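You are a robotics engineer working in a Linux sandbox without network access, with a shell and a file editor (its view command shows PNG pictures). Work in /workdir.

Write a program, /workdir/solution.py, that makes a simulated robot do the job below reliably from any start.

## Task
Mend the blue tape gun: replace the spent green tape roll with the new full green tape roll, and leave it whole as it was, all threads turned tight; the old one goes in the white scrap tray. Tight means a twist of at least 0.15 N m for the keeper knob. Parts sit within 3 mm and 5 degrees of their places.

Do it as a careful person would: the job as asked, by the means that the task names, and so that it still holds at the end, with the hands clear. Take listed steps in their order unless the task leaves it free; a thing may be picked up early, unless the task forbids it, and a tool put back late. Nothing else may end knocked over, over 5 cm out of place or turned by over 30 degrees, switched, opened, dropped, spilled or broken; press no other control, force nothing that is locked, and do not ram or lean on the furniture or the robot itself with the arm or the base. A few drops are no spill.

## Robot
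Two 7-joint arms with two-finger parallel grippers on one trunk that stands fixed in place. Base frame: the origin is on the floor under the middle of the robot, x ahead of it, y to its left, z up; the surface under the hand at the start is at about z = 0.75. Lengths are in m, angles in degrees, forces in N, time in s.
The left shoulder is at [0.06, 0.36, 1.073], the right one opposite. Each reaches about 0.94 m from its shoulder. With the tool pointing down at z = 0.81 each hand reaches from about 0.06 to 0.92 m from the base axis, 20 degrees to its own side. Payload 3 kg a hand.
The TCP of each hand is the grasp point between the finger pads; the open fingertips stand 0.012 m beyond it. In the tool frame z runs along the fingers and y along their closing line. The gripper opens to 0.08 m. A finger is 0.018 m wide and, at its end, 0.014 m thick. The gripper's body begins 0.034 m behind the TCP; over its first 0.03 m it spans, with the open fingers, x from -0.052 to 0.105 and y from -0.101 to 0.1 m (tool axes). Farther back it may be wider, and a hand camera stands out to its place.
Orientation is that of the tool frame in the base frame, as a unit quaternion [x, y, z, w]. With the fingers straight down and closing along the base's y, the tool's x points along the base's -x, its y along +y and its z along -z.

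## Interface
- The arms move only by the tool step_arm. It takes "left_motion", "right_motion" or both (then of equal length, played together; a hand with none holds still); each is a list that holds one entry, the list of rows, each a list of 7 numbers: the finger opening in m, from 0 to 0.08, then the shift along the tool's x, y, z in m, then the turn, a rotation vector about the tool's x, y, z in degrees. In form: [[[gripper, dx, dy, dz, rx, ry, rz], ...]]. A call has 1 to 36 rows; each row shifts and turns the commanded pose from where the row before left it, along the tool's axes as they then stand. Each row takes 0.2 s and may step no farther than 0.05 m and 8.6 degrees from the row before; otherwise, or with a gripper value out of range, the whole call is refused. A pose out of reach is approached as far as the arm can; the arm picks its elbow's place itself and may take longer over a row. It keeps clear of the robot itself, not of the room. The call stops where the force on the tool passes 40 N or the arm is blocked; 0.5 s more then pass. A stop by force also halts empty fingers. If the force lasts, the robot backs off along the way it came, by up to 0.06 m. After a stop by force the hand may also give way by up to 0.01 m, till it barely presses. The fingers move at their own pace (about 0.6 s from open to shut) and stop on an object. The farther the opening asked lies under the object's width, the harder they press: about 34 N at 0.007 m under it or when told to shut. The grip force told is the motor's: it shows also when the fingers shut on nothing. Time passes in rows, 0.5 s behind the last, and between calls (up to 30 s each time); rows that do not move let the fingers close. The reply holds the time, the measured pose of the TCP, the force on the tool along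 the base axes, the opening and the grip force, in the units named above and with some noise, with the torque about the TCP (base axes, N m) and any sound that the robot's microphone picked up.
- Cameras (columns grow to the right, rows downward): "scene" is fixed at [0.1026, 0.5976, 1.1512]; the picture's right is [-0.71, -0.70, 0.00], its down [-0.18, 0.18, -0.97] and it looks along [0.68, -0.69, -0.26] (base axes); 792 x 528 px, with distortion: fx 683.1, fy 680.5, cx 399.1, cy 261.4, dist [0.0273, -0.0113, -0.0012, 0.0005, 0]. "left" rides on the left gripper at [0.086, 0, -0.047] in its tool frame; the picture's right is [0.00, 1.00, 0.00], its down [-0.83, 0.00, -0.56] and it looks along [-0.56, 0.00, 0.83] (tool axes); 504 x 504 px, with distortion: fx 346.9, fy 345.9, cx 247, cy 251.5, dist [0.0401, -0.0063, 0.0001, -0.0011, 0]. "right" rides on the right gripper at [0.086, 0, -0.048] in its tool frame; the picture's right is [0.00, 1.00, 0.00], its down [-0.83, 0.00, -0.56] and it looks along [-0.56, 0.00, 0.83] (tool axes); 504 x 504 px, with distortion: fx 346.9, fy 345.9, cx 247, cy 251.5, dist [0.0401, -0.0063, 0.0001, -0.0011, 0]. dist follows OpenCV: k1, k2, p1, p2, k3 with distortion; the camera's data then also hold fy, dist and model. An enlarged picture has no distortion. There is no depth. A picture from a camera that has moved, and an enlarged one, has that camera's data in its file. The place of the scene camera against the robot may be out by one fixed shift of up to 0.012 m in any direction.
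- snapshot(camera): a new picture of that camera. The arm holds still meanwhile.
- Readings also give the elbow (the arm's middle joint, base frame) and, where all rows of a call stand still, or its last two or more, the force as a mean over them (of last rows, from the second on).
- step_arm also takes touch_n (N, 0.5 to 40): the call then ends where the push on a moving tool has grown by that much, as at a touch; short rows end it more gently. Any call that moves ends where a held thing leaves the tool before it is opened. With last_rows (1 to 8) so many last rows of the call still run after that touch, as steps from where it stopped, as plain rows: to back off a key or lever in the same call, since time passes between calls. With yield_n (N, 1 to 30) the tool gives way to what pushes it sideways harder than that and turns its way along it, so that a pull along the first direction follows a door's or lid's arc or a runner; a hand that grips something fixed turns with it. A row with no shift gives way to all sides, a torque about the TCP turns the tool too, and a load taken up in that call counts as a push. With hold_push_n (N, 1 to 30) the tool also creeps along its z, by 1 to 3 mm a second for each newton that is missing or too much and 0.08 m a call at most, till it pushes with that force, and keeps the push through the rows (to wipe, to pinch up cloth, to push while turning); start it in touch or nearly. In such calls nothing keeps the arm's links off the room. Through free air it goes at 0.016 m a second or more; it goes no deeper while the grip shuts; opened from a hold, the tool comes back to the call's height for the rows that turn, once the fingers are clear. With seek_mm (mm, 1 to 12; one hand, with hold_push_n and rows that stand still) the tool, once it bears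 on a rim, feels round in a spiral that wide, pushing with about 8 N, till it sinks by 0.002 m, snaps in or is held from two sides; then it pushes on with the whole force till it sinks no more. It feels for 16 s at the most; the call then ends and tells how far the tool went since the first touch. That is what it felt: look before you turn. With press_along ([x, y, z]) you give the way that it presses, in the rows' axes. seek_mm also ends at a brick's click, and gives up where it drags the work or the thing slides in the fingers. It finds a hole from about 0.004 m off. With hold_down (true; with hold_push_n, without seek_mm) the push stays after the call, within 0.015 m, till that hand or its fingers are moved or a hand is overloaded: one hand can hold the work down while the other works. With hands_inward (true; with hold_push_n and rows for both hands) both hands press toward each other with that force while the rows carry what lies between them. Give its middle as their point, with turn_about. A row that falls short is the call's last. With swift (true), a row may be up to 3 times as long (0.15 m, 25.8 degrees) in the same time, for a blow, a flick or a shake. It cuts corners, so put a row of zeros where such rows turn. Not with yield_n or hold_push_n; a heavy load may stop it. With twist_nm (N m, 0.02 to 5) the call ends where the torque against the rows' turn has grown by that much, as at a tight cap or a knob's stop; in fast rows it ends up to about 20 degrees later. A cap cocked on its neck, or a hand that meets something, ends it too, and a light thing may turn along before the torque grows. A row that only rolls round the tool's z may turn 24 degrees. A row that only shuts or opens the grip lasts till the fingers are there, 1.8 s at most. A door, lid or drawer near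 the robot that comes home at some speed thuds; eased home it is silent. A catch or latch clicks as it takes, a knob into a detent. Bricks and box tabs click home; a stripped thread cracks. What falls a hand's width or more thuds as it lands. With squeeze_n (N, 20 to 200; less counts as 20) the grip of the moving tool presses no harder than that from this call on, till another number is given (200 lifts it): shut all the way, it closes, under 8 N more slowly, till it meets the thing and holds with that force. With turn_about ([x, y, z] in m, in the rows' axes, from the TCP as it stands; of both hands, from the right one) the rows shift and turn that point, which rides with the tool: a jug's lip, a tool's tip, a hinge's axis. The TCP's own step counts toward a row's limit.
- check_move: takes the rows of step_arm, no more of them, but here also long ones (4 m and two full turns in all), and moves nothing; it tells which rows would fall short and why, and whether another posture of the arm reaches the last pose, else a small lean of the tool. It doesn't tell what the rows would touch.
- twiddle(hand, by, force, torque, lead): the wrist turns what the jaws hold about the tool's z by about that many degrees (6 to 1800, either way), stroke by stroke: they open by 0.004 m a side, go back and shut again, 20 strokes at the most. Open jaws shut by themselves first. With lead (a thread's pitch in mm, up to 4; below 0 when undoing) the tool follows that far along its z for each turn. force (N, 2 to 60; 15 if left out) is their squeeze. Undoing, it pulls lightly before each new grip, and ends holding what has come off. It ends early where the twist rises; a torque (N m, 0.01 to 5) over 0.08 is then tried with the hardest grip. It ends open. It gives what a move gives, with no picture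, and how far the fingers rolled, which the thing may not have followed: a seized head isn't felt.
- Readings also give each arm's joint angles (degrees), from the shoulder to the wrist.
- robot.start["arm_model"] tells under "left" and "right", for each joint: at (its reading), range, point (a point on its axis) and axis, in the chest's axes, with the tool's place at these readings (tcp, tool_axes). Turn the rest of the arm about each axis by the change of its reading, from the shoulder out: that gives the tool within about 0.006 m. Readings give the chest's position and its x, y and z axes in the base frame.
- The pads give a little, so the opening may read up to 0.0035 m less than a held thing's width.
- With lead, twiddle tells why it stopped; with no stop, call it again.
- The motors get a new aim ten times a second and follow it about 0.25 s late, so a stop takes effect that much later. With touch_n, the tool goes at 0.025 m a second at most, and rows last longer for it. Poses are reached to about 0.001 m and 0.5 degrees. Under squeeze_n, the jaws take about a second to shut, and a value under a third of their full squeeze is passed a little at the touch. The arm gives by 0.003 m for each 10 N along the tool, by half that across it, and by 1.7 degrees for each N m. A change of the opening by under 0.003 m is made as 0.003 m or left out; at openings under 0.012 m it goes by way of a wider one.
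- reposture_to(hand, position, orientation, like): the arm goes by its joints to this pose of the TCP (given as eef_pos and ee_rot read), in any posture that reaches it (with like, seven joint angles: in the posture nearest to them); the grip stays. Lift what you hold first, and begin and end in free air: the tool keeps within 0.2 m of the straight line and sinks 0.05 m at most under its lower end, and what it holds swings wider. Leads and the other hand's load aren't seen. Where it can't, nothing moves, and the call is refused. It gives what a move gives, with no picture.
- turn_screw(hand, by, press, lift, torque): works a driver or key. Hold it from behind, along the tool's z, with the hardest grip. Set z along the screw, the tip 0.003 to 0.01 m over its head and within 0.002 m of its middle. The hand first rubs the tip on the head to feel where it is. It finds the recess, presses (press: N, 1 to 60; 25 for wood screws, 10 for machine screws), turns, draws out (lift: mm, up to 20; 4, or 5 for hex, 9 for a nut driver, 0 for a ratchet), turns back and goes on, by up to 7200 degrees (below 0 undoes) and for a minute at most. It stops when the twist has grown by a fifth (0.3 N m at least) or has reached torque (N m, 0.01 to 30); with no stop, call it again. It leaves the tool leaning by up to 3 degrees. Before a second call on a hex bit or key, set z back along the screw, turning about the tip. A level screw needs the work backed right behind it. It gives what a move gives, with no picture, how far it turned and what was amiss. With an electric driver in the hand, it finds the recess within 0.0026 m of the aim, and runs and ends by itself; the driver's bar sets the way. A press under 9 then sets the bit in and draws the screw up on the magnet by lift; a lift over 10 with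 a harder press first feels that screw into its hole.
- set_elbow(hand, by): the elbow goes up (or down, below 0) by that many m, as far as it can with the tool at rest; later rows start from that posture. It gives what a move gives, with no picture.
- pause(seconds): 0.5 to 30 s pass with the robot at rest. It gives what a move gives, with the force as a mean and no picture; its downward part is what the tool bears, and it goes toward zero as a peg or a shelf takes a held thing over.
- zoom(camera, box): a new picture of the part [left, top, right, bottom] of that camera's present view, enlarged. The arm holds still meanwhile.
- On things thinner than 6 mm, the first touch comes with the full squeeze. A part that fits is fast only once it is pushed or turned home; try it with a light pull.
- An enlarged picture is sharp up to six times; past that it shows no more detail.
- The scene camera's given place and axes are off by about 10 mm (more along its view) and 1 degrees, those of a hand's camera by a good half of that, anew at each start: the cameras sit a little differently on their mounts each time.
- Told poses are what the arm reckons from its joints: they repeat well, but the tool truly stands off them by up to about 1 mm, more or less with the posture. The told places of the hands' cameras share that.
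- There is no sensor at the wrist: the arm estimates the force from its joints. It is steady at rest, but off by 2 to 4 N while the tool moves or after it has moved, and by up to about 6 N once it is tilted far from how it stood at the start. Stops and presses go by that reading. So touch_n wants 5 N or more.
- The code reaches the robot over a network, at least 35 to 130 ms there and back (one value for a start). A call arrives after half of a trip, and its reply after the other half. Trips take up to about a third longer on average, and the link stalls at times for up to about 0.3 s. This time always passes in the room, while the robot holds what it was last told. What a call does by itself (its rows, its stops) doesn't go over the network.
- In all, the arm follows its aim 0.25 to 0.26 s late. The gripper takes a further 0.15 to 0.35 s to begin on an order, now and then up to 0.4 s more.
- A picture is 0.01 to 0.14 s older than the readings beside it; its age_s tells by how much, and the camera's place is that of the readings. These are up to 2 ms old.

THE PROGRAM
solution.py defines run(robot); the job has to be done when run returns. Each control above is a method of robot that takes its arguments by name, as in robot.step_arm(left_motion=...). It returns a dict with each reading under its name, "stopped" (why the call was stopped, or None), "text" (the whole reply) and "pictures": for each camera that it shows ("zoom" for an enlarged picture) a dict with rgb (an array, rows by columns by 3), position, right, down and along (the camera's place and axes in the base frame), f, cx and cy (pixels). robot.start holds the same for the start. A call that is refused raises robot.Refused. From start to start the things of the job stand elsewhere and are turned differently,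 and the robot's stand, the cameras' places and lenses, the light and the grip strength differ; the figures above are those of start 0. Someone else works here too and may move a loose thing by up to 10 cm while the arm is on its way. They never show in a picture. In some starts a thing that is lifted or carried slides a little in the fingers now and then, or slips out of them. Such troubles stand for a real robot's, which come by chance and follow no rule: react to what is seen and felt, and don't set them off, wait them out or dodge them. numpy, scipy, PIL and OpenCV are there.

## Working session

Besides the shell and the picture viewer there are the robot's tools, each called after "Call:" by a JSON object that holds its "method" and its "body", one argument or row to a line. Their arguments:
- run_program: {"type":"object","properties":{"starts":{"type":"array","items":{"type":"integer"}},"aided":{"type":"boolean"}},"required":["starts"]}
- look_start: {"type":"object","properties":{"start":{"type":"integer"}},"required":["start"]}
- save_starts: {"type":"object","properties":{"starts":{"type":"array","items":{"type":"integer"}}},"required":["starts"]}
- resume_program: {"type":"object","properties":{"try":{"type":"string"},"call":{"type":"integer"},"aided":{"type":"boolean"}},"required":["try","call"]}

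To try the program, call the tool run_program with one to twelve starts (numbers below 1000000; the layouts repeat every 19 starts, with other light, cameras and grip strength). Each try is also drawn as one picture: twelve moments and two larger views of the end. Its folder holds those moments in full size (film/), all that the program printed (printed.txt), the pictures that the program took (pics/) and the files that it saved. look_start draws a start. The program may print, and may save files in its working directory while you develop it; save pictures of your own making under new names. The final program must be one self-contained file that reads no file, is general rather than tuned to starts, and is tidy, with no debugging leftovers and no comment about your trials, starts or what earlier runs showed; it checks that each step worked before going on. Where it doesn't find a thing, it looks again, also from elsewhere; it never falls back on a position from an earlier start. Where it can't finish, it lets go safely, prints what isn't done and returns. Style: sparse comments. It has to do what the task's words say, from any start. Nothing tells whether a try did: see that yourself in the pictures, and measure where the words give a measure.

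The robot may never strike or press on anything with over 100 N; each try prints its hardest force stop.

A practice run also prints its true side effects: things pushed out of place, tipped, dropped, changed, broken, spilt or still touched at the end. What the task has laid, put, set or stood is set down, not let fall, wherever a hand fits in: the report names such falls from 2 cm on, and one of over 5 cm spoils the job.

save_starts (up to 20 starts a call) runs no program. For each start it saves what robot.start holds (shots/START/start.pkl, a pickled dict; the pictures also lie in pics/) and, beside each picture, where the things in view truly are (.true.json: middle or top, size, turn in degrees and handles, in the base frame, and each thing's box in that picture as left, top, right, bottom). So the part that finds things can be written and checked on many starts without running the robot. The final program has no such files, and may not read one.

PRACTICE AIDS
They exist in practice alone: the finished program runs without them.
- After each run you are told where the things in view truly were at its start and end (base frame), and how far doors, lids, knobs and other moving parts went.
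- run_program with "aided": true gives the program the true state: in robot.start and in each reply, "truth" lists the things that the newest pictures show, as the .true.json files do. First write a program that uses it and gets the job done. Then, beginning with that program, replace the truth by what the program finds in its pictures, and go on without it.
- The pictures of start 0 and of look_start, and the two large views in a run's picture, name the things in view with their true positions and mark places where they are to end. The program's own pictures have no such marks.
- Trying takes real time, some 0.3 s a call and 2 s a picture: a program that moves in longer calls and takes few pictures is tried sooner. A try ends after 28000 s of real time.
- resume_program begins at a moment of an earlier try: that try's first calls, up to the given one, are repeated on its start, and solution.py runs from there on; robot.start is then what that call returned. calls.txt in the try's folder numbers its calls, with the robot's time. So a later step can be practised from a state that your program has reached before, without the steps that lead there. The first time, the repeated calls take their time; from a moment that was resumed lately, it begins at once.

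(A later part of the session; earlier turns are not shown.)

```bash
cd /workdir && cat src/head.py src/vision.py
```

```text
from dataclasses import dataclass

import cv2
import numpy as np
from scipy.optimize import least_squares
from scipy.spatial.transform import Rotation as Rot

TABLE = 0.75
UP = np.array([0.0, 0.0, 1.0])


def at(xy, z):
    return np.array([xy[0], xy[1], z], float)


def heading(deg):
    return np.array([np.cos(np.radians(deg)), np.sin(np.radians(deg))])


def bearing(v):
    return np.degrees(np.arctan2(v[1], v[0]))


def wrap(deg, about=0.0, period=360.0):
    return (deg - about + period / 2) % period - period / 2 + about


def apart(a, b):
    return float(np.hypot(a[0] - b[0], a[1] - b[1]))


def ramp(x, low, high):
    return np.clip((x - low) / (high - low), 0, 1)


# ---------------------------------------------------------------- pictures

FEATURES = {
    "chroma": lambda r, g, b: np.maximum(np.maximum(r, g), b) - np.minimum(np.minimum(r, g), b),
    "greener": lambda r, g, b: g - r,
    "redder": lambda r, g, b: r - g,
    "warmer": lambda r, g, b: r - b,
    "red": lambda r, g, b: r,
    "green": lambda r, g, b: ramp((g - np.maximum(r, b)) / (g + 10), 0.05, 0.2),
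    "blue": lambda r, g, b: ramp((b - np.maximum(r, g)) / (b + 10), 0.08, 0.25),
    "grey": lambda r, g, b: ramp(FEATURES["chroma"](r, g, b) / (np.maximum(np.maximum(r, g), b) + 25), 0.27, 0.15),
    "pale": lambda r, g, b: FEATURES["grey"](r, g, b) * ramp(g / np.median(g), 0.25, 0.5),
}


def colour_gains(rgb):
    """Channel gains that take out the cast, judged by the wood and card of the bench."""
    r, g, b = rgb.reshape(-1, 3).T + 1.0
    warm = (b < 0.65 * g) & (r > g) & (g > 25)
    if warm.mean() < 0.1:
        return np.ones(3)
    return np.clip([1.19 / np.median((r / g)[warm]), 1, 0.56 / np.percentile((b / g)[warm], 85)], 0.85, 1.2)


class View:
    """One picture of a hand camera; mount corrects the camera's told place and axes."""

    def __init__(self, picture, mount, gains=1.0):
        self.channels = cv2.split(cv2.GaussianBlur((picture["rgb"] * gains).astype(np.float32), (0, 0), 0.9))
        self.told = np.array(picture["position"], float), np.array([picture[k] for k in ("right", "down", "along")]).T
        self.focal = np.array([picture["f"], picture.get("fy", picture["f"])])
        self.middle = np.array([picture["cx"], picture["cy"]])
        self.dist = np.array(picture.get("dist", np.zeros(5)), float)
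        self.origin, self.axes = self.pose(mount)
        self.hidden = np.zeros(self.channels[0].shape, np.uint8)
        self.maps = {}

    def hide(self, points, margin):
        outline = cv2.convexHull(self.project(points).astype(np.int32))
        cv2.fillConvexPoly(self.hidden, outline, 1)
        cv2.polylines(self.hidden, [outline], True, 1, 2 * margin)

    def pose(self, mount):
        origin, axes = self.told
        return origin + axes @ mount[:3], axes @ Rot.from_rotvec(mount[3:]).as_matrix()

    def project(self, points):
        d = (points - self.origin) @ self.axes
        depth = np.maximum(d[..., 2], 1e-3)
        x, y = np.clip(d[..., 0] / depth, -1.5, 1.5), np.clip(d[..., 1] / depth, -1.5, 1.5)
        k1, k2, p1, p2, k3 = self.dist
        rr = x * x + y * y
        gain = 1 + rr * (k1 + rr * (k2 + rr * k3))
        u = x * gain + 2 * p1 * x * y + p2 * (rr + 2 * x * x)
        v = y * gain + 2 * p2 * x * y + p1 * (rr + 2 * y * y)
        return np.stack([u, v], -1) * self.focal + self.middle

    def sample(self, feature, points):
        """The feature at these points of the room, NaN where they are out of sight."""
        if feature not in self.maps:
            self.maps[feature] = np.where(self.hidden, np.nan, FEATURES[feature](*self.channels)).astype(np.float32)
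        where = self.project(points).astype(np.float32)
        return cv2.remap(self.maps[feature], where, None, cv2.INTER_LINEAR, borderValue=np.nan)


# ---------------------------------------------------------------- shapes seen from above

CELL = 0.002


def grid(centre, half):
    n = int(half / CELL)
    steps = np.arange(-n, n + 1) * CELL
    return np.meshgrid(centre[0] + steps, centre[1] + steps, indexing="ij")


def band(inner, outer):
    return lambda a, s: (np.hypot(a, s) >= inner) & (np.hypot(a, s) <= outer)


def box(a0, a1, s0, s1):
    return lambda a, s: (a >= a0) & (a <= a1) & (s >= s0) & (s <= s1)


def frame(inner, outer):
    return lambda a, s: (np.maximum(abs(a), abs(s)) >= inner) & (np.maximum(abs(a), abs(s)) <= outer)


def match(view, patches, near, half, yaws=(0.0,), size=0.07):
    """Best (score, xy, yaw) for patches of (feature, height, outline, weight) laid over the picture."""
    x, y = grid(near, half + size)
    layers = {}
    for feature, z, _, _ in patches:
        if (feature, z) not in layers:
            value = view.sample(feature, np.dstack([x, y, np.full_like(x, z)]))
            layers[feature, z] = np.nan_to_num(value, nan=0.3)
    u, v = grid((0, 0), size)
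    far = np.hypot(x - near[0], y - near[1]) > half
    best = (-np.inf, None, None)
    for yaw in yaws:
        cos, sin = heading(yaw)
        kernels = dict.fromkeys(layers, 0)
        for feature, z, outline, weight in patches:
            inside = outline(u * cos + v * sin, v * cos - u * sin)
            kernels[feature, z] = kernels[feature, z] + inside * np.float32(weight / inside.sum())
        score = sum(cv2.filter2D(layers[key], -1, kernels[key]) for key in layers)
        score[far] = -np.inf
        peak = np.unravel_index(score.argmax(), score.shape)
        if score[peak] > best[0]:
            best = (float(score[peak]), np.array([x[peak], y[peak]]), float(yaw))
    return best


# ---------------------------------------------------------------- round edges

SPOKES = np.array([at(heading(a), 0) for a in range(0, 360, 2)])
STEP = 0.00025


class Rim:
    """Outline of an upright cylinder, where the feature rises outward; it reaches drop below its top."""

    def __init__(self, feature, radius, drop=0.0, top=0.0):
        self.feature, self.radius, self.drop, self.top = feature, radius, drop, top

    def slopes(self, view, centre, tilt, reach):
        out, axis = tilt.apply(SPOKES), tilt.apply(UP)
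        facing = np.sum((view.origin - centre) * out, 1) > self.radius
        lift = self.top - self.drop * facing
        offsets = np.arange(-round(reach / STEP), round(reach / STEP) + 1) * STEP
        points = centre + lift[:, None, None] * axis + (self.radius + offsets)[None, :, None] * out[:, None]
        value = cv2.GaussianBlur(view.sample(self.feature, points), (7, 3), 1.5, sigmaY=0.8)
        slope = np.nan_to_num(np.gradient(value, axis=1)).clip(0)
        return slope / max(np.percentile(slope.max(1), 80), 0.8), points, lift


class Sighting:
    """Edge points of coaxial rims in one view, as rays in the camera's axes."""

    def __init__(self, view, rims, centre, tilt, reach, swell):
        self.view = view
        traces = [rim.slopes(view, centre, tilt, 1.5 * reach + swell + 0.003) for rim in rims]
        slope, points, lift = (np.concatenate(part) for part in zip(*traces))
        radii = np.repeat([rim.radius for rim in rims], len(SPOKES))
        effects = np.c_[np.tile(SPOKES[:, :2], (len(rims), 1)), radii / radii.max()]
        middle, rows = slope.shape[1] // 2, np.arange(len(slope))
        shifts, swells = (np.arange(-round(v / 0.0005), round(v / 0.0005) + 1) * 0.0005 for v in (reach, swell))
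        trials = np.stack(np.meshgrid(shifts, shifts, swells), -1).reshape(-1, 3)
        columns = middle + np.round(trials @ effects.T / STEP).astype(np.int16)
        column = columns[np.minimum(slope, 0.6)[rows, columns].sum(1).argmax()]
        window = column[:, None] + np.arange(-5, 6)
        best = slope[rows[:, None], window].argmax(1)
        peak = window[rows, best]
        before, top, after = (slope[rows, peak + k] for k in (-1, 0, 1))
        keep = (top > 0.25) & (best > 0) & (best < 10)
        nudge = 0.5 * (after - before) / np.maximum(2 * top - before - after, 1e-6)
        edge = points[rows, peak] + nudge[:, None] * (points[:, 1] - points[:, 0])
        self.rays = ((edge - view.origin) @ view.axes)[keep]
        self.lift, self.radius = lift[keep], radii[keep]
        self.spokes = len(slope)

    def errors(self, centre, tilt, mount=None):
        origin, axes = (self.view.origin, self.view.axes) if mount is None else self.view.pose(mount)
        eye, rays = tilt.inv().apply(origin - centre), tilt.inv().apply(self.rays @ axes.T)
        hits = eye[:2] + rays[:, :2] * ((self.lift - eye[2]) / rays[:, 2])[:, None]
        return np.hypot(*hits.T) - self.radius


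def solve(residuals, start):
    return least_squares(lambda p: residuals(p) * 1e3, start, x_scale=0.001, loss="soft_l1", f_scale=0.25).x


LEVEL, LOOSE, TILTING = np.eye(5)[:2], np.eye(5)[:3], np.eye(5)


class Circle:
    """Rims fitted in one view. Free holds the ways they may move: shifts along, then tilts about the base axes."""

    def __init__(self, view, rims, centre, free=LOOSE, reach=0.005, tilt=(0.0, 0.0)):
        start, moved = np.r_[centre, np.radians(tilt) * 0.045], np.zeros(len(free))

        def pose(values):
            state = start + values @ free
            return state[:3], Rot.from_rotvec(at(state[3:], 0) / 0.045)

        for span in (reach, 0.0015, 0.001):
            self.sighting = Sighting(view, rims, *pose(moved), span, 0.7 * span if len(free) > 2 else 0.0)
            if len(self.sighting.rays) < 25:
                break
            moved = solve(lambda p: self.sighting.errors(*pose(p)), moved)
        self.centre, self.tilt = pose(moved)
        self.xy, self.z, self.slant = self.centre[:2], self.centre[2], np.degrees(self.tilt.magnitude())
        self.share = np.sum(abs(self.sighting.errors(self.centre, self.tilt)) < 0.0006) / self.sighting.spokes


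def calibrate(sightings, centre):
    """The camera's true seat on the hand, from views of one level circle of known height."""
    def misfit(p):
        return np.concatenate([s.errors(at(p[6:], centre[2]), Rot.identity(), p[:6]) for s in sightings])

    p = solve(lambda p: np.r_[misfit(p), p[:3] * 0.05, p[3:6] * 0.03], np.r_[np.zeros(6), centre[:2]])
    return p[:6], p[6:], float(np.median(abs(misfit(p))))


# ---------------------------------------------------------------- round things in any pose

class Skin:
    """Rings of (radius, height, width facing out, width facing up) that show a feature, and halo rings that don't."""

    def __init__(self, feature, level, rings, halo=()):
        out, both = SPOKES[::6], [*rings, *halo]
        self.feature, self.level = feature, level
        self.points = np.concatenate([r * out + z * UP for r, z, _, _ in both])
        self.normals = np.concatenate([r * (wall * out + face * UP) for r, _, wall, face in both])
        self.sign = np.repeat([1] * len(rings) + [-1] * len(halo), len(out))

    def rate(self, views, centres, axes):
        """For each pose a score, and the share of the skin that looks as it should."""
        turns = Rot.from_rotvec(np.cross(UP, axes) / np.sinc(np.arccos(axes[:, 2:].clip(0, 1)) / np.pi)).inv().as_matrix()
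        points, normals = centres[:, None] + self.points @ turns, self.normals @ turns
        score = fits = area = 0
        for view in views:
            ray, value = view.origin - points, view.sample(self.feature, points)
            shown = np.sum(normals * ray, -1).clip(0) / np.sum(ray * ray, -1) ** 1.5 * np.isfinite(value)
            excess = np.nan_to_num(value - self.level) * self.sign
            score, fits, area = score + np.sum(shown * excess, 1), fits + np.sum(shown * (excess > 0), 1), area + shown.sum(1)
        sunk = (TABLE - 0.004 - points[:, self.sign > 0, 2].min(1)).clip(0)
        return score - 20 * sunk * area, fits / (area + 1e-9)


class Pose:
    """The centre and axis that lay a skin best over all the views, by a random search that narrows."""

    def __init__(self, views, skin, near, half=0.055):
        random = np.random.default_rng(0)
        centres = at(near, TABLE + 0.045) + random.uniform(-1, 1, (round(1e6 * half ** 2), 3)) * (half, half, 0.045)
        axes = random.normal(size=centres.shape)
        for spread in np.geomspace(0.01, 0.0007, 12):
            axes *= np.copysign(1, axes[:, 2:]) / np.linalg.norm(axes, axis=1, keepdims=True)
            scores, shares = skin.rate(views, centres, axes)
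            parents = np.repeat(np.argsort(-scores)[:30], 15)
            self.centre, self.axis, self.score, self.share = (v[parents[0]] for v in (centres, axes, scores, shares))
            steps = random.normal(size=(len(parents), 6)) * spread
            steps[::15] = 0
            centres, axes = centres[parents] + steps[:, :3], axes[parents] + steps[:, 3:] / 0.035
        self.xy, self.slant = self.centre[:2], np.degrees(np.arccos(min(self.axis[2], 1)))
```

```bash
cd /workdir && cat src/things.py
```

```text
# ---------------------------------------------------------------- the things of the job

WIDTH = 0.048                   # of a roll
FLANGE_Z = TABLE + 0.013        # the gun lies on its side, hub upward
ROLL_Z = FLANGE_Z + WIDTH
DISC_Z = TABLE + 0.064          # top of the knob's disc when tight
THREAD = 0.0076                 # how far the knob travels on its thread
PITCH = 1.25                    # mm
HANDLE = (0.0445, 0.178)        # where to hold the gun, in its own axes from the hub
TALL = [(0, 0), (0.08, -0.02), (0.1, 0.03), (0.03, 0.085), (0.07, 0.085)]   # its high parts, likewise
PLATE_Z, HANDLE_Z, TRAY_Z = TABLE + 0.068, TABLE + 0.037, TABLE + 0.004


@dataclass(eq=False)
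class Part:
    """A round part. Its place is the middle of its top face (of the disc, for the knob)."""
    name: str
    patches: list
    rims: list
    height: float               # of that face over what the part stands on
    arm_out: float              # the grip's distance from the axis
    grip_up: float              # the grip's height over that face
    thick: float                # between the pads
    opening: float
    radius: float
    skin: Skin
    share: float = 0.35         # of its rims that must show
    yaws: tuple = (0.0,)

    def guess(self, view, near, half, top):
        patches = [(feature, top - drop, outline, weight) for feature, drop, outline, weight in self.patches]
        return match(view, patches, near, half, self.yaws)[:2]

    def fit(self, view, xy, top, free=LOOSE, tilt=(0, 0)):
        circle = Circle(view, self.rims, at(xy, top), free, 0.007, tilt)
        return circle if circle.share > self.share and abs(circle.z - top) < 0.03 else None

    def find(self, view, near, half, top, free=LOOSE):
        score, xy = self.guess(view, near, half, top)
        return self.fit(view, xy, top, free) if score > 0.3 else None

    def find_askew(self, view, near, half, top):
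        """As find, but the part may also lean on something."""
        score, xy = self.guess(view, near, half, top)
        if score < 0.3:
            return None
        level = self.fit(view, xy, top)
        if level is not None and level.share > self.share + 0.15:
            return level
        fits = [self.fit(view, xy, top, TILTING, 9 * heading(way)) for way in range(0, 360, 60)]
        leaning = max(filter(None, fits), key=lambda fit: fit.share, default=None)
        return leaning if leaning and (level is None or leaning.share > level.share + 0.15) else level

    def spot(self, view, near, half):
        """A rough place on the table, from afar."""
        score, xy = self.guess(view, near, half, TABLE + self.height)
        return xy if score > 0.9 or score > 0.45 and self.fit(view, xy, TABLE + self.height) else None


def near_side(outline):
    return lambda a, s: outline(a, s) & (a > 0.6 * abs(s))


def roll_skin(radius):
    faces = [((radius + 0.04) / 2, end * WIDTH / 2, 0, end * (radius - 0.04)) for end in (-1, 1)]
    return Skin("green", 0.25, [(radius, z * WIDTH / 12, WIDTH / 6, 0) for z in range(-5, 6, 2)] + faces)


KNOB_SKIN = Skin("grey", 0.5,
                 [(0.0148, 0.011, 0.018, 0), (0.01, 0.019, 0, 0.01)] + [(r, 0, 0, 0.009) for r in (0.02, 0.03, 0.037, 0.0415)],
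                 [(r, 0, 0, 0.009) for r in (0.046, 0.05)])
KNOB = Part("keeper knob",
            [("grey", 0, band(0, 0.042), 1), ("grey", 0, band(0.046, 0.056), -1)],
            [Rim("chroma", 0.0437, 0.0015), Rim("red", 0.0045, top=0.0184)],
            height=0.0025, arm_out=0.0, grip_up=0.015, thick=0.0295, opening=0.048, radius=0.0437, skin=KNOB_SKIN, share=0.55)
FULL = Part("full roll",
            [("green", 0, band(0.042, 0.049), 1), ("green", 0, band(0.028, 0.038), -1)],
            [Rim("greener", 0.0402), Rim("redder", 0.0497, WIDTH)],
            height=WIDTH, arm_out=0.044, grip_up=-0.008, thick=0.013, opening=0.054, radius=0.0503, skin=roll_skin(0.0503))
SPENT = Part("spent roll",
             [("green", WIDTH / 2, near_side(band(0.038, 0.045)), 1), ("green", 0, band(0.028, 0.038), -1),
              ("green", WIDTH, near_side(band(0.044, 0.052)), -0.5),
              ("green", 0, lambda a, s: near_side(band(0.043, 0.05))(-a, s), -1)],
             [Rim("red", 0.038), Rim("redder", 0.0412, WIDTH)],
             height=WIDTH, arm_out=0.0395, grip_up=-0.006, thick=0.0045, opening=0.02, radius=0.0413,
             skin=roll_skin(0.0413), yaws=tuple(range(0, 360, 30)))
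FLANGE = [Rim("warmer", 0.0425, 0.002)]

GUN = [("blue", PLATE_Z, box(0.066, 0.116, -0.032, 0.04), 0.4),
       ("blue", PLATE_Z, box(0.01, 0.079, 0.075, 0.1), 0.35),
       ("blue", PLATE_Z, box(0.12, 0.13, -0.034, 0.04), -0.2),
       ("blue", PLATE_Z, box(0.06, 0.118, -0.046, -0.036), -0.2),
       ("blue", PLATE_Z, box(0.008, 0.081, 0.104, 0.114), -0.2),
       ("blue", PLATE_Z, box(0.084, 0.094, 0.073, 0.102), -0.15),
       ("grey", HANDLE_Z, box(0.028, 0.061, 0.115, 0.2), 0.25),
       ("grey", HANDLE_Z, lambda a, s: box(0.023, 0.033, 0.12, 0.18)(abs(a - HANDLE[0]), s), -0.25)]
TRAY = [("pale", TABLE + 0.032, frame(0, 0.07), 1), ("pale", TABLE + 0.032, frame(0.076, 0.092), -1)]


def find_gun(view, near, half):
    """The hub's place and the way from the hub to the roller side, or None."""
    _, xy, yaw = match(view, GUN, near, half, range(-180, 180, 10), 0.21)
    score, xy, yaw = match(view, GUN, xy, 0.012, yaw + np.arange(-6.0, 6.1), 0.21)
    return (xy, yaw) if score > 0.5 else None


def find_roll(view, near, half, roll, other):
    """The rough place of a green roll, however it lies, apart from the one at other; or None."""
    x, y = grid(near, half + 0.04)
    green = np.nan_to_num(view.sample("green", np.dstack([x, y, np.full_like(x, TABLE + 0.03)])))
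    for _ in range(3):
        green[np.hypot(x - other[0], y - other[1]) < 0.065] = 0
        amount = cv2.blur(green, (41, 41), borderType=cv2.BORDER_CONSTANT)
        peak = np.unravel_index(amount.argmax(), amount.shape)
        if amount[peak] < 0.03:
            break
        other = x[peak], y[peak]
        pose = Pose([view], roll.skin, other)
        if pose.share > 0.45:
            return pose.xy
    return None


def find_tray(view, near, half):
    score, xy, yaw = match(view, TRAY, near, half, range(0, 90, 6), 0.14)
    return (xy, yaw) if score > 0.68 else None


def tray_stands(view, xy, yaw):
    """Whether as much of the tray as is in sight is still at that place."""
    u, v = grid((0, 0), 0.095)
    score = 0
    for feature, z, outline, weight in TRAY:
        value = view.sample(feature, at(xy, z) + u[..., None] * at(heading(yaw), 0) + v[..., None] * at(heading(yaw + 90), 0))
        shown = value[outline(u, v) & np.isfinite(value)]
        score += weight * shown.sum() / (len(shown) + 5)
    return score > 0.55


def find_flange(view, near, share):
    circle = Circle(view, FLANGE, at(near, FLANGE_Z), LEVEL, 0.008)
    return circle if circle.share > share else None


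def free_spot(view, wish, room):
    """The place nearest to the wish with that much bare table round it, or None."""
    x, y = grid(wish, 0.25)
    floor = np.dstack([x, y, np.full_like(x, TABLE)])
    clutter = sum(view.sample(feature, floor) for feature in ("grey", "green", "blue"))
    bare = cv2.blur(np.nan_to_num(clutter, nan=1.0), (3, 3)) < 0.4
    clear = cv2.distanceTransform(np.pad(bare, 1).astype(np.uint8), cv2.DIST_L2, 5)[1:-1, 1:-1] * CELL
    cost = np.hypot(x - wish[0], y - wish[1]) + 3 * np.maximum(room - clear, 0)
    best = np.unravel_index(cost.argmin(), cost.shape)
    return np.array([x[best], y[best]]) if clear[best] > 0.7 * room else None
```

```bash
cd /workdir && cat src/motion.py
```

```text
# ---------------------------------------------------------------- arms

DOWN = Rot.from_quat([0, 1, 0, 0])
SHOULDER = {"left": np.array([0.06, 0.36]), "right": np.array([0.06, -0.36])}
REACH = 0.775                   # from the shoulder, with the tool straight down
CLEAR_Z = TABLE + 0.135         # from here up a hand and its load pass over everything


class Failure(Exception):
    pass


def attitude(yaw, lean):
    return Rot.from_rotvec(at(lean, 0), degrees=True) * Rot.from_euler("z", yaw, degrees=True) * DOWN


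class Arm:
    """A hand that points down, turned by yaw, and leans outward only where it must to reach."""

    def __init__(self, robot, side):
        self.robot, self.side = robot, side
        self.mount, self.gains = np.zeros(6), colour_gains(robot.start["pictures"][side]["rgb"])
        self.load, self.offset = None, np.zeros(3)      # the part held, and its place in the tool's axes
        self.note(robot.start)
        self.grip = min(self.gap, 0.08)
        self.sync()

    def note(self, reply):
        self.pos = np.array(reply[self.side + "_eef_pos"], float)
        self.rot = Rot.from_quat(reply[self.side + "_ee_rot"])
        self.gap = reply[self.side + "_finger_gap"]
        self.joints = reply[self.side + "_joint angles"]
        return reply

    def sync(self):
        """Takes the measured pose as the commanded one; the joints tell how far the wrist is wound."""
        pointing = self.rot.apply(UP)
        axis = np.cross(-UP, pointing)
        sine = max(np.linalg.norm(axis), 1e-9)
        lean = np.degrees(np.arctan2(sine, -pointing[2])) * axis / sine
        level = Rot.from_rotvec(-lean, degrees=True) * self.rot
        wound = self.joints[0] + self.joints[2] - self.joints[6]
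        self.aim, self.lean = self.pos.copy(), lean[:2]
        self.yaw = wrap(bearing(-level.apply([1, 0, 0])), wound if self.side == "right" else -wound)

    def play(self, rows, **options):
        for i in range(0, len(rows), 36):
            part = [[float(v) for v in row] for row in rows[i:i + 36]]
            reply = self.note(self.robot.step_arm(**{self.side + "_motion": [part]}, **options))
            cut_short = reply["stopped"] or "out of reach" in reply["text"]
            if cut_short or "hold_push_n" in options:
                self.sync()
            if cut_short:
                return False
        return True

    def move(self, pos=None, yaw=None, lean=None, speed=0.24, **options):
        pos = self.aim if pos is None else np.array(pos, float)
        yaw = self.yaw if yaw is None else yaw
        lean = self.lean if lean is None else np.array(lean, float)
        count = max(np.linalg.norm(pos - self.aim) / (0.2 * speed),
                    (abs(yaw - self.yaw) + np.linalg.norm(lean - self.lean)) / 8.4)
        steps = np.ones(max(1, int(np.ceil(count))))
        if count > 2 and "touch_n" not in options:
            steps = np.r_[1 / 3, 2 / 3, steps[1:], 2 / 3, 1 / 3]
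        p0, r0, rows = self.aim, attitude(self.yaw, self.lean), []
        for s in np.cumsum(steps) / steps.sum():
            p = self.aim + s * (pos - self.aim)
            r = attitude(self.yaw + s * (yaw - self.yaw), self.lean + s * (lean - self.lean))
            rows.append([self.grip, *r0.inv().apply(p - p0), *(r0.inv() * r).as_rotvec(degrees=True)])
            p0, r0 = p, r
        self.aim, self.yaw, self.lean = pos, yaw, lean
        return self.play(rows, **options)

    def jaws(self, grip, **options):
        self.grip = min(grip, 0.08)
        self.play([[self.grip, 0, 0, 0, 0, 0, 0]] * 3, **options)

    def twist(self, by, torque):
        """Rolls the tool slowly clockwise; tells how far it got before the twist rose, None if it didn't."""
        start = self.yaw
        rows = [[self.grip, 0, 0, 0, 0, 0, 4]] * round(by / 4)
        reply = self.note(self.robot.step_arm(**{self.side + "_motion": [rows]}, twist_nm=torque))
        self.sync()
        return start - self.yaw if "torque grew" in (reply["stopped"] or "") else None

    def twiddle(self, by, force, **options):
        lead = PITCH if by > 0 else -PITCH
        reply = self.note(self.robot.twiddle(hand=self.side, by=round(by), force=force, lead=lead, **options))
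        self.grip = min(self.gap, 0.08)
        self.sync()
        return reply["stopped"] or ""

    def distance(self, xy):
        return apart(xy, SHOULDER[self.side])

    def lean_for(self, xy):
        out = (xy[:2] - SHOULDER[self.side]) / self.distance(xy)
        return np.clip((self.distance(xy) - REACH) / 0.0032, 0, 26) * np.array([out[1], -out[0]])

    def yaw_for(self, xy, wish, play):
        """The yaw nearest to the wish within that much of the middle of the wrist's range."""
        middle = bearing(xy - SHOULDER[self.side]) + (42 if self.side == "right" else -42)
        return middle + np.clip(wrap(wish - middle), -play, play)

    def rise(self):
        return self.aim[2] > CLEAR_Z - 0.002 or self.move(at(self.aim, CLEAR_Z), speed=0.1 if self.load else 0.2)

    def travel(self, pos, yaw=None, grip=None, lean=None):
        """Goes up, across and down."""
        if apart(pos, self.aim) > 0.012 and not self.rise():
            return False
        self.grip = self.grip if grip is None else grip
        across = pos if apart(pos, self.aim) <= 0.012 else at(pos, max(pos[2], CLEAR_Z))
        goal = across, self.yaw if yaw is None else yaw, self.lean_for(pos) if lean is None else lean
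        speed = 0.16 if self.load else 0.24
        arrived = self.move(*goal, speed) or self.untwist() and self.move(*goal, speed)
        return arrived and (across[2] == pos[2] or self.move(pos))

    def untwist(self):
        """Brings an arm whose wrist has flipped back to an easy posture; false if it hasn't flipped."""
        if abs(self.joints[4]) < 90 and self.joints[5] > 5:
            return False
        self.move(at(self.aim, TABLE + 0.25))
        place = at(SHOULDER[self.side] * (1, 0.6) + (0.44, 0), TABLE + 0.3)
        self.note(self.robot.reposture_to(hand=self.side, position=place.tolist(), orientation=DOWN.as_quat().tolist(),
                                          like=[0, -10, 0, 135, 0, 60, 0]))
        self.sync()
        return True

    def lower(self, z, touch=6):
        """Goes down to z or to a touch; true if nothing was in the way."""
        return self.move(at(self.aim, z), speed=0.04, touch_n=touch) or self.pos[2] < z + 0.0015

    def grab(self, pos, yaw, lean, thick):
        """Comes in along the leaning fingers, grips and draws back; true if it holds something that thick."""
        opening, held, lean = thick + 0.028, False, lean + self.lean_for(pos)
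        above = pos + attitude(yaw, lean).apply([0, 0, -0.05])
        if self.travel(above, yaw, min(opening, 0.08), lean):
            self.move(pos, speed=0.04, touch_n=6)
            self.jaws(0.0)
            held = abs(self.gap - thick) < 0.004 and self.move(above, speed=0.04, touch_n=12)
            if not held:
                self.jaws(opening)
                self.move(above, speed=0.06)
        self.rise()
        return held

    def holds(self, part):
        return abs(self.gap - part.thick) < 0.003

    def look(self, bare=False):
        """A picture with the fingers and the load masked out, unless bare."""
        view = View(self.robot.snapshot(camera=self.side)["pictures"][self.side], self.mount, self.gains)
        if bare:
            return view
        margin = 5 if self.mount.any() else 20
        for side in (-1, 1):
            finger = [(x, side * (self.gap / 2 + y), z) for x in (-0.011, 0.011)
                      for y, z in ((-0.001, 0.013), (0.016, 0.013), (-0.001, -0.036), (0.035, -0.036))]
            view.hide(self.pos + self.rot.apply(finger), margin)
        if self.load:
            ring = self.pos + self.rot.apply(self.offset) + 0.053 * SPOKES
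            view.hide(np.r_[ring, ring - self.load.height * UP], margin)
        return view

    def look_round(self, xy):
        views = []
        for turn in (0, -65, 65):
            yaw = bearing(xy - SHOULDER[self.side]) + turn
            self.travel(at(xy - 0.06 * heading(yaw), TABLE + 0.2), yaw, 0.08)
            views.append(self.look())
        return views

    def inspect(self):
        """Measures how the load sits in the fingers; None if it isn't seen there."""
        view, closing = self.look(bare=True), self.rot.apply([0, 1, 0])[:2]
        free = np.r_[LOOSE, [[0, 0, 0, *closing]]]
        guess = self.pos + self.rot.apply(self.offset)
        fits = [Circle(view, self.load.rims, guess, free, 0.007, tilt * closing) for tilt in (0, -7, 7)]
        best = max(fits, key=lambda fit: fit.share)
        return best if best.share > 0.12 else None
```

```bash
cd /workdir && cat src/job.py
```

```text
# ---------------------------------------------------------------- the job

TIGHT = 0.27                    # N m
SQUEEZE = 28                    # N; the pads slip on the knob before its thread is harmed
REST = {"left": at((0.48, 0.38), TABLE + 0.3), "right": at((0.42, -0.46), TABLE + 0.3)}
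LOOKOUTS = [(0.54, -0.14), (0.54, 0.28), (0.5, -0.4), (0.32, -0.15), (0.32, 0.2), (0.7, -0.2), (0.7, 0.3), (0.5, 0.55)]
# Views for calibration: shift along the tool's y, height over the knob, turn against the gun.
SURVEY = [(0, 0.155, 0), (0.075, 0.13, 0), (-0.075, 0.13, 0), (0, 0.05, 0), (0, 0.085, 80), (0, 0.05, 160), (0, 0.155, 160)]


class Job:
    def __init__(self, robot):
        self.left, self.right = Arm(robot, "left"), Arm(robot, "right")
        self.hub, self.forward = None, None
        self.seen = {}          # where parts were last seen or put
        self.knob_spot, self.roll_spot = None, None
        self.steadied = False

    # ---- getting about and finding things

    def use(self, arm):
        """Gets the other hand out of the way, unless it is steadying the gun."""
        if arm is self.left:
            self.release_gun()
        other = self.right if arm is self.left else self.left
        if not self.steadied and np.linalg.norm(other.aim - REST[other.side]) > 0.01:
            other.travel(REST[other.side], yaw=0.0)
        return arm

    def arm_for(self, xy):
        return self.use(self.right if self.right.distance(xy) < max(REACH, self.left.distance(xy)) else self.left)

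    def search(self, name, finder, near=None):
        """Looks down where the thing should be, then from the lookouts all over the table."""
        if near is not None:
            arm = self.use(self.left if self.right.distance(near) > 0.85 or near[1] > 0.2 else self.right)
            arm.travel(at(near - (0.07, 0), TABLE + 0.25), yaw=0.0)
            found = finder(arm.look(), near, 0.16)
            if found is not None:
                return found
        self.release_gun()
        spots = np.array(LOOKOUTS) + (0.12, 0)
        for spot in spots if near is None else sorted(spots, key=lambda xy: apart(xy, near)):
            arm = self.use(self.left if spot[1] > 0 else self.right)
            arm.travel(at(spot - (0.12, 0), TABLE + 0.33), yaw=0.0)
            found = finder(arm.look(), spot, 0.3)
            if found is not None:
                return found
        raise Failure(f"the {name} is nowhere to be seen")

    def locate(self, part):
        self.seen[part] = self.search(part.name, part.spot, self.seen[part])

    def locate_gun(self):
        near = None if self.hub is None else self.on_gun(0.03, 0.03)
        self.hub, self.forward = self.search("blue tape gun", find_gun, near)

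    def on_gun(self, ahead, along):
        return self.hub + ahead * heading(self.forward) + along * heading(self.forward + 90)

    def find_room(self, wish):
        arm = self.use(self.right)
        for shift in ((-0.03, 0), (-0.08, -0.08), (-0.08, 0.08)):
            arm.travel(at(wish + shift, TABLE + 0.3), yaw=0.0)
            spot = free_spot(arm.look(), wish, 0.08)
            if spot is not None:
                return spot
        raise Failure("there is no free place on the table")

    def sight_hub(self, finder):
        """Fits what is on the hub from right above it, and takes that as the hub's place."""
        for _ in range(4):
            self.use(self.right).travel(at(self.hub, CLEAR_Z - 0.01), self.forward + 90, KNOB.opening)
            circle = finder(self.right.look())
            if circle is None:
                before = self.hub
                self.release_gun()
                self.locate_gun()
                if apart(before, self.hub) < 0.006:
                    return None
                continue
            moved, self.hub = apart(circle.xy, self.hub), circle.xy
            if moved < 0.006:
                return circle
        return None

    def sight(self, part, top, free=LOOSE):
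        return self.sight_hub(lambda view: part.find(view, self.hub, 0.02, top, free))

    def survey(self):
        """Finds the gun, and learns the right camera's true seat from views of the knob."""
        for _ in range(4):
            self.locate_gun()
            sightings = []
            for shift, up, turn in SURVEY:
                yaw = self.forward + turn
                self.use(self.right).travel(at(self.hub + shift * heading(yaw + 90), DISC_Z + up), yaw, 0.08)
                knob = KNOB.find(self.right.look(), self.hub, 0.03, DISC_Z)
                if knob is not None:
                    sightings.append(knob.sighting)
                    self.hub = knob.xy
            if len(sightings) >= len(SURVEY) - 2:
                mount, hub, misfit = calibrate(sightings, at(self.hub, DISC_Z))
                if misfit < 0.0004:
                    self.right.mount, self.hub = mount, hub
                    return
        raise Failure("the keeper knob can't be made out on the gun")

    # ---- steadying the gun

    def steady_gun(self):
        """The left fingers close loosely round the handle, so that the gun can't turn with the knob."""
        arm = self.left
        for _ in range(3):
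            if self.steadied:
                return
            self.locate_gun()
            self.right.travel(at(self.on_gun(-0.05, -0.05), TABLE + 0.2))
            # The wrist leans away from the hub to leave room for the right hand.
            spot, away = self.on_gun(*HANDLE), heading(self.forward + 180)
            lean = arm.lean_for(spot) + max(0, 11 - arm.lean_for(spot) @ away) * away
            arm.travel(at(spot, HANDLE_Z + 0.06), self.forward - 90, 0.08, lean)
            if arm.lower(HANDLE_Z + 0.002, touch=8):
                arm.jaws(0.0, squeeze_n=20)
                self.steadied = 0.034 < arm.gap < 0.05
            arm.jaws(arm.gap + 0.003 if self.steadied else 0.08, squeeze_n=200)
            if not self.steadied:
                arm.rise()
        if not self.steadied:
            raise Failure("the gun's handle can't be held")

    def release_gun(self):
        if self.steadied:
            self.steadied = False
            self.left.jaws(0.08)
            self.left.travel(REST["left"], yaw=0.0)

    # ---- picking up and putting down

    def clear_yaw(self, arm, xy, usual):
        """Beside the gun, the yaw that turns the gripper's short side to it."""
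        tall = min((self.on_gun(*place) for place in TALL), key=lambda place: apart(place, xy))
        return arm.yaw_for(xy, bearing(tall - xy), 150) if 0.06 < apart(tall, xy) < 0.15 else usual

    def pick(self, arm, part, xy, top=None, yaw=None):
        """Closes in on the part by sight, grips it (a roll by its wall) and lifts it."""
        top = TABLE + part.height if top is None else top
        side, low = 1 if arm is self.left else -1, False
        self.use(arm)
        for _ in range(8):
            if not low:
                turn = self.clear_yaw(arm, xy, bearing(xy - SHOULDER[arm.side]) - 90 * side if yaw is None else yaw)
            outward = -side * part.arm_out * heading(turn + 90)
            arm.travel(at(xy + outward, top + part.grip_up + (0.04 if low else 0.11)), turn, part.opening)
            found = part.find_askew(arm.look(), xy, 0.02 if low else 0.12, top)
            if found is None:
                if not low:
                    return False
                low = False
                continue
            moved, xy = apart(found.xy, xy), found.xy
            self.seen[part] = xy
            if arm.mount.any() and abs(found.z - top) > 0.004:
                top = max(found.z, TABLE + part.height)
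            if low and moved < 0.003:
                break
            low = moved < (0.01 if low else 0.02)
        else:
            return False
        goal = top + part.grip_up
        if arm.move(at(xy + outward, arm.aim[2])) and (arm.lower(goal) or arm.pos[2] < goal + 0.007):
            arm.jaws(0.0)
            if arm.holds(part):
                arm.load, arm.offset = part, np.array([0, side * part.arm_out, arm.pos[2] - top])
                arm.rise()
                return self.still_holds(arm)
            arm.jaws(part.opening)
        arm.rise()
        return False

    def pick_askew(self, arm, part, pose, attempt):
        """Grips a leaning part at sides that stand upright, with the hand leaning as far as it well can."""
        most = 35 if attempt % 4 < 2 else 15
        way, slant = bearing(pose.axis), min(pose.slant - 4, most, 200 * max(arm.distance(pose.xy) - 0.36, 0.06))
        yaw = arm.yaw_for(pose.xy, way, 155)
        across = attitude(yaw, pose.slant * heading(way + 90)).apply([0, 1, 0])
        side = np.sign(across[:2] @ (pose.xy - self.on_gun(0.06, 0.03))) * (-1) ** attempt
        grip = pose.centre + (part.height / 2 + part.grip_up - 0.002) * pose.axis + side * part.arm_out * across
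        if arm.grab(grip, yaw, slant * heading(way + 90), part.thick):
            arm.load = part
            arm.offset = np.array([0, -side * part.arm_out, part.grip_up + 0.0004 * (pose.slant - slant - 10)])

    def still_holds(self, arm):
        if arm.load and not arm.holds(arm.load):
            self.let_go(arm)
        return arm.load is not None

    def let_go(self, arm):
        self.seen[arm.load] = (arm.pos + arm.rot.apply(arm.offset))[:2]
        arm.jaws(arm.load.thick + 0.016)
        arm.load = None
        arm.rise()

    def carry(self, arm, xy, yaw=None):
        """Brings the load's axis over xy; false if the load was lost on the way."""
        yaw = arm.yaw_for(xy, arm.yaw, 130) if yaw is None else yaw
        for _ in range(3):
            if not self.still_holds(arm):
                return False
            if arm.travel(at(xy - attitude(yaw, (0, 0)).apply(arm.offset)[:2], CLEAR_Z), yaw):
                return self.still_holds(arm)
        raise Failure(f"the way with the {arm.load.name} is blocked")

    def set_down(self, arm, floor=TABLE):
        """Lowers the load and lets go once it stands; false if it is lost or finds no floor at that height."""
        standing = floor + arm.load.height + arm.offset[2]
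        arm.move(at(arm.aim, standing + 0.03), speed=0.12)
        for touch in (5, 8, 8):
            if not self.still_holds(arm):
                return False
            arm.lower(standing - 0.012, touch)
            if arm.pos[2] < standing + 0.004:
                break
        if not standing - 0.009 < arm.pos[2] < standing + 0.018:
            arm.rise()
            return False
        self.let_go(arm)
        return True

    def put_aside(self, arm, spot, yaw=None):
        """True once the load is set down there or near by; false if it was lost."""
        for shift in ((0, 0), (-0.06, 0), (-0.06, 0.08)):
            if not self.carry(arm, spot + shift, yaw):
                return False
            if self.set_down(arm):
                return True
        raise Failure("there is no room to put a part down")

    def sits_square(self, arm, limit=3):
        """Measures the load in the fingers anew; true if it is still upright."""
        held = arm.inspect()
        if held is not None:
            arm.offset = arm.rot.inv().apply(held.centre - arm.pos)
        return held is not None and held.slant < limit

    # ---- the knob

    def grip_knob(self):
        """Puts the open fingers round the knob where it sits on the stud, and tells its height."""
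        for _ in range(3):
            knob = self.sight(KNOB, DISC_Z + THREAD / 2)
            if knob is None:
                return None
            self.steady_gun()
            if apart(self.right.aim, knob.xy) < 0.007:
                self.right.move(at(knob.xy, knob.z + KNOB.grip_up + 0.025))
                if self.right.lower(knob.z + KNOB.grip_up):
                    return knob.z
                self.release_gun()
        return None

    def unscrew(self):
        arm, stalls, last = self.right, 0, -np.inf
        while stalls < 4:
            height = self.grip_knob()
            if height is None:
                break
            stalls, last = stalls + int(height < last + 0.0004), max(height, last)
            if "come off" in arm.twiddle(-1800, min(20 + 20 * stalls, 60)):
                arm.jaws(0.0)
                arm.load, arm.offset = KNOB, np.array([0, 0, KNOB.grip_up])
                arm.rise()
                return
        raise Failure("the keeper knob doesn't come off")

    def lay_knob_flat(self, attempt):
        """Looks round where the knob was lost and, if it leans on something there, lays it on the table."""
        arm = self.right
        self.release_gun()
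        views = arm.look_round(self.seen[KNOB])
        pose = Pose(views, KNOB.skin, self.seen[KNOB], 0.1)
        tilt = pose.slant * heading(bearing(pose.axis) + 90)
        if np.mean([Circle(view, KNOB.rims, pose.centre, TILTING, 0.004, tilt).share for view in views]) < 0.5:
            return self.locate(KNOB)
        self.seen[KNOB] = pose.xy
        if pose.centre[2] > TABLE + 0.006:
            self.pick_askew(arm, KNOB, pose, attempt)
            self.put_aside(arm, self.knob_spot)

    def pick_knob(self):
        for attempt in range(6):
            if self.pick(self.right, KNOB, self.seen[KNOB], yaw=self.forward + 90):
                return
            self.lay_knob_flat(attempt)
        raise Failure("the keeper knob can't be picked up")

    def remove_knob(self):
        self.knob_spot = self.find_room(self.on_gun(-0.21, -0.04))
        self.steady_gun()
        self.unscrew()
        for _ in range(4):
            if self.put_aside(self.right, self.knob_spot, self.forward + 90):
                return
            self.pick_knob()
        raise Failure("the keeper knob keeps slipping")

    def set_on_stud(self):
        """Lowers the held knob on to the stud as far as the thread; false if it doesn't get there."""
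        arm = self.right
        if not (self.carry(arm, self.on_gun(-0.1, -0.02), self.forward + 90) and self.sits_square(arm)
                and self.carry(arm, self.hub)):
            return False
        started = DISC_Z + THREAD + arm.offset[2]
        arm.move(at(arm.aim, started + 0.016), speed=0.12)
        arm.lower(started - 0.005)
        if started + 0.0025 < arm.pos[2] < started + 0.012:
            arm.play([[arm.grip, 0, 0, 0, 0, 0, 0]] * 5, hold_push_n=8, seek_mm=5)
        if abs(arm.pos[2] - started) < 0.0025 and arm.holds(KNOB):
            return True
        arm.rise()
        return False

    def snug(self):
        """Short strokes till the twist rises, and rises again at once in the next stroke."""
        arm, rose, tight = self.right, False, False
        for _ in range(12):
            arm.move(yaw=self.forward + 120)
            arm.jaws(0.0, squeeze_n=SQUEEZE)
            if not arm.holds(KNOB):
                break
            turned = arm.twist(60, TIGHT)
            tight, rose = rose and turned is not None and turned < 30, turned is not None
            if tight:
                arm.move(yaw=arm.yaw - 6)
                break
            arm.jaws(0.042)
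        arm.jaws(KNOB.opening, squeeze_n=200)
        return tight

    def tighten(self):
        """Screws the knob down; true if the twist rose with the knob at its old height."""
        arm, stalls, last = self.right, 0, np.inf
        if apart(arm.offset, (0, 0)) > 0.0015:
            self.let_go(arm)
        while stalls < 3:
            height = DISC_Z + THREAD if arm.load else self.grip_knob()
            if height is None:
                break
            stalls, last = stalls + int(height > last - 0.0003), min(height, last)
            arm.load, to_go = None, 360e3 * (height - DISC_Z) / PITCH
            if to_go > 400:
                arm.twiddle(min(to_go - 280, 1800), 20, torque=TIGHT)
            elif self.snug():
                knob = self.sight(KNOB, DISC_Z)
                return knob is not None and knob.z < DISC_Z + 0.0015
        return False

    def refit_knob(self):
        arm = self.right
        for _ in range(5):
            self.steady_gun()
            if self.sight(FULL, ROLL_Z) is None:
                raise Failure("the full roll isn't on the hub")
            self.pick_knob()
            if self.set_on_stud():
                if self.tighten():
                    return
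                if self.sight(KNOB, DISC_Z + THREAD / 2) is not None:
                    self.unscrew()
            if not self.put_aside(arm, self.knob_spot):
                self.pick_knob()
                self.put_aside(arm, self.knob_spot)
        raise Failure("the keeper knob doesn't go on")

    # ---- the rolls

    def study(self, roll):
        """Finds a roll and tells how it lies, from three views round it."""
        other, near = SPENT if roll is FULL else FULL, self.seen[roll]
        for _ in range(4):
            xy = self.search(roll.name, lambda *where: find_roll(*where, roll, self.seen[other]), near)
            views = self.arm_for(xy).look_round(xy)
            pose, rival = (Pose(views, kind.skin, xy) for kind in (roll, other))
            if rival.score > 1.03 * pose.score and rival.share > 0.45:
                self.seen[other] = rival.xy
            elif pose.share > 0.45:
                self.seen[roll] = pose.xy
                return pose
            else:
                near = None
        raise Failure(f"the {roll.name} can't be made out")

    def tip_over(self, arm, roll, pose):
        """Takes a roll that lies on its side by its faces, and tips it on to one of them at the free spot."""
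        way, out = bearing(pose.axis), bearing(self.roll_spot - SHOULDER[arm.side])
        yaw, lean = wrap(way + 90, arm.yaw_for(pose.xy, 0, 0), 180), (pose.slant - 85) * heading(way + 90)
        if arm.grab(pose.centre + attitude(yaw, lean).apply([0, 0, 0.009 - roll.radius]), yaw, lean, WIDTH):
            arm.move(at(arm.aim, TABLE + 0.2), speed=0.1)
            yaw = wrap(out + 90, arm.yaw_for(self.roll_spot, yaw, 60), 180)
            arm.travel(at(self.roll_spot, TABLE + 0.2), yaw, lean=42 * heading(out + 90))
            self.seen[roll] = arm.aim[:2]
            if arm.gap > 0.03:
                arm.move(at(arm.aim, TABLE + 0.13), speed=0.12)
                arm.lower(TABLE + 0.06)
            arm.jaws(0.08)
            arm.move(arm.aim + arm.rot.apply([0, 0, -0.04]), speed=0.06)
            arm.rise()

    def stand_up(self, roll):
        """Finds a roll and sees to it that it stands on its face where the right hand reaches it."""
        self.release_gun()
        for attempt in range(8):
            pose = self.study(roll)
            arm, top = self.arm_for(pose.xy), pose.centre[2] + WIDTH / 2
            if pose.slant > 62:
                self.tip_over(arm, roll, pose)
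            elif pose.slant > 10:
                self.pick_askew(arm, roll, pose, attempt)
            elif top > TABLE + WIDTH + 0.011:
                self.pick(arm, roll, pose.xy, top)
            elif self.right.distance(pose.xy) > REACH:
                self.pick(arm, roll, pose.xy)
            else:
                return
            if self.put_aside(arm, self.roll_spot) and pose.slant < 10:
                return
        raise Failure(f"the {roll.name} can't be stood up")

    def scrap_spent_roll(self):
        arm, yaw = self.right, self.forward + 90
        self.roll_spot = self.find_room(self.on_gun(-0.21, 0.11))
        tray, turn = self.search("scrap tray", find_tray, self.on_gun(-0.04, -0.22))
        self.sight(SPENT, ROLL_Z)
        self.seen.update({SPENT: self.hub, FULL: self.on_gun(0.08, 0.38)})
        self.pick(arm, SPENT, self.hub, ROLL_Z, yaw)
        for _ in range(6):
            if self.carry(arm, tray + 0.03 * heading(yaw), yaw) and tray_stands(arm.look(), tray, turn):
                self.sits_square(arm)
                if self.carry(arm, tray + 0.008 * heading(yaw - 90)):
                    self.set_down(arm, TRAY_Z)
            self.put_aside(arm, self.roll_spot)
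            self.stand_up(SPENT)
            tray, turn = self.search("scrap tray", find_tray, tray)
            if apart(self.seen[SPENT], tray) < 0.05:
                return
            self.pick(arm, SPENT, self.seen[SPENT], yaw=yaw)
        raise Failure("the spent roll doesn't get into the tray")

    def seat_roll(self):
        """Presses the roll on the hub home with shut fingers, if need be; true once it sits flat on the flange."""
        arm = self.right
        for _ in range(4):
            roll = self.sight(FULL, ROLL_Z, TILTING)
            if roll is None:
                return False
            if roll.z < ROLL_Z + 0.0015 and roll.slant < 2:
                return True
            high = bearing(-roll.tilt.apply(UP)[:2]) if roll.slant > 1 else self.forward + 180
            arm.travel(at(roll.xy + 0.045 * heading(high), roll.z + 0.035), wrap(high, self.forward + 90, 180), 0.0)
            arm.lower(ROLL_Z + 0.008, touch=20)
            arm.rise()
        return False

    def slide_on_hub(self):
        """Lowers the held roll over the hub and lets go; false if it doesn't get down."""
        arm = self.right
        if not (self.carry(arm, self.hub, self.forward + 90) and self.sits_square(arm) and self.carry(arm, self.hub)):
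            return False
        flange = find_flange(arm.look(), self.hub, 0.22)
        if flange is None or apart(flange.xy, self.hub) > 0.004:
            return False
        seated = ROLL_Z + arm.offset[2]
        arm.move(at(arm.aim, seated + WIDTH + 0.004), speed=0.06)
        arm.lower(seated - 0.004, touch=15)
        if seated - 0.0035 < arm.pos[2] < seated + 0.015:
            self.let_go(arm)
            return True
        arm.rise()
        return False

    def mount_full_roll(self):
        arm = self.right
        for _ in range(8):
            self.stand_up(FULL)
            if self.sight_hub(lambda view: find_flange(view, self.hub, 0.4)) is None:
                raise Failure("the hub isn't free")
            if self.pick(arm, FULL, self.seen[FULL]):
                self.slide_on_hub()
                if not self.put_aside(arm, self.roll_spot) and self.seat_roll():
                    return
        raise Failure("the full roll doesn't get on to the hub")

    def withdraw(self):
        for arm in (self.right, self.left):
            if arm.load:
                try:
                    self.put_aside(arm, self.knob_spot if arm.load is KNOB else self.roll_spot)
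                except Failure:
                    arm.lower(TABLE + 0.01)
                    self.let_go(arm)
        self.right.travel(REST["right"], yaw=0.0)
        self.release_gun()
        self.left.travel(REST["left"], yaw=0.0)


def run(robot):
    job = Job(robot)
    steps = [("find the blue tape gun", job.survey),
             ("take the keeper knob off", job.remove_knob),
             ("put the spent roll in the scrap tray", job.scrap_spent_roll),
             ("put the full roll on the hub", job.mount_full_roll),
             ("screw the keeper knob on tight", job.refit_knob)]
    try:
        while steps:
            steps[0][1]()
            steps.pop(0)
    except (Failure, robot.Refused) as trouble:
        print(f"Stopped: {trouble}. Not done: {'; '.join(name for name, _ in steps)}.")
    job.withdraw()
```

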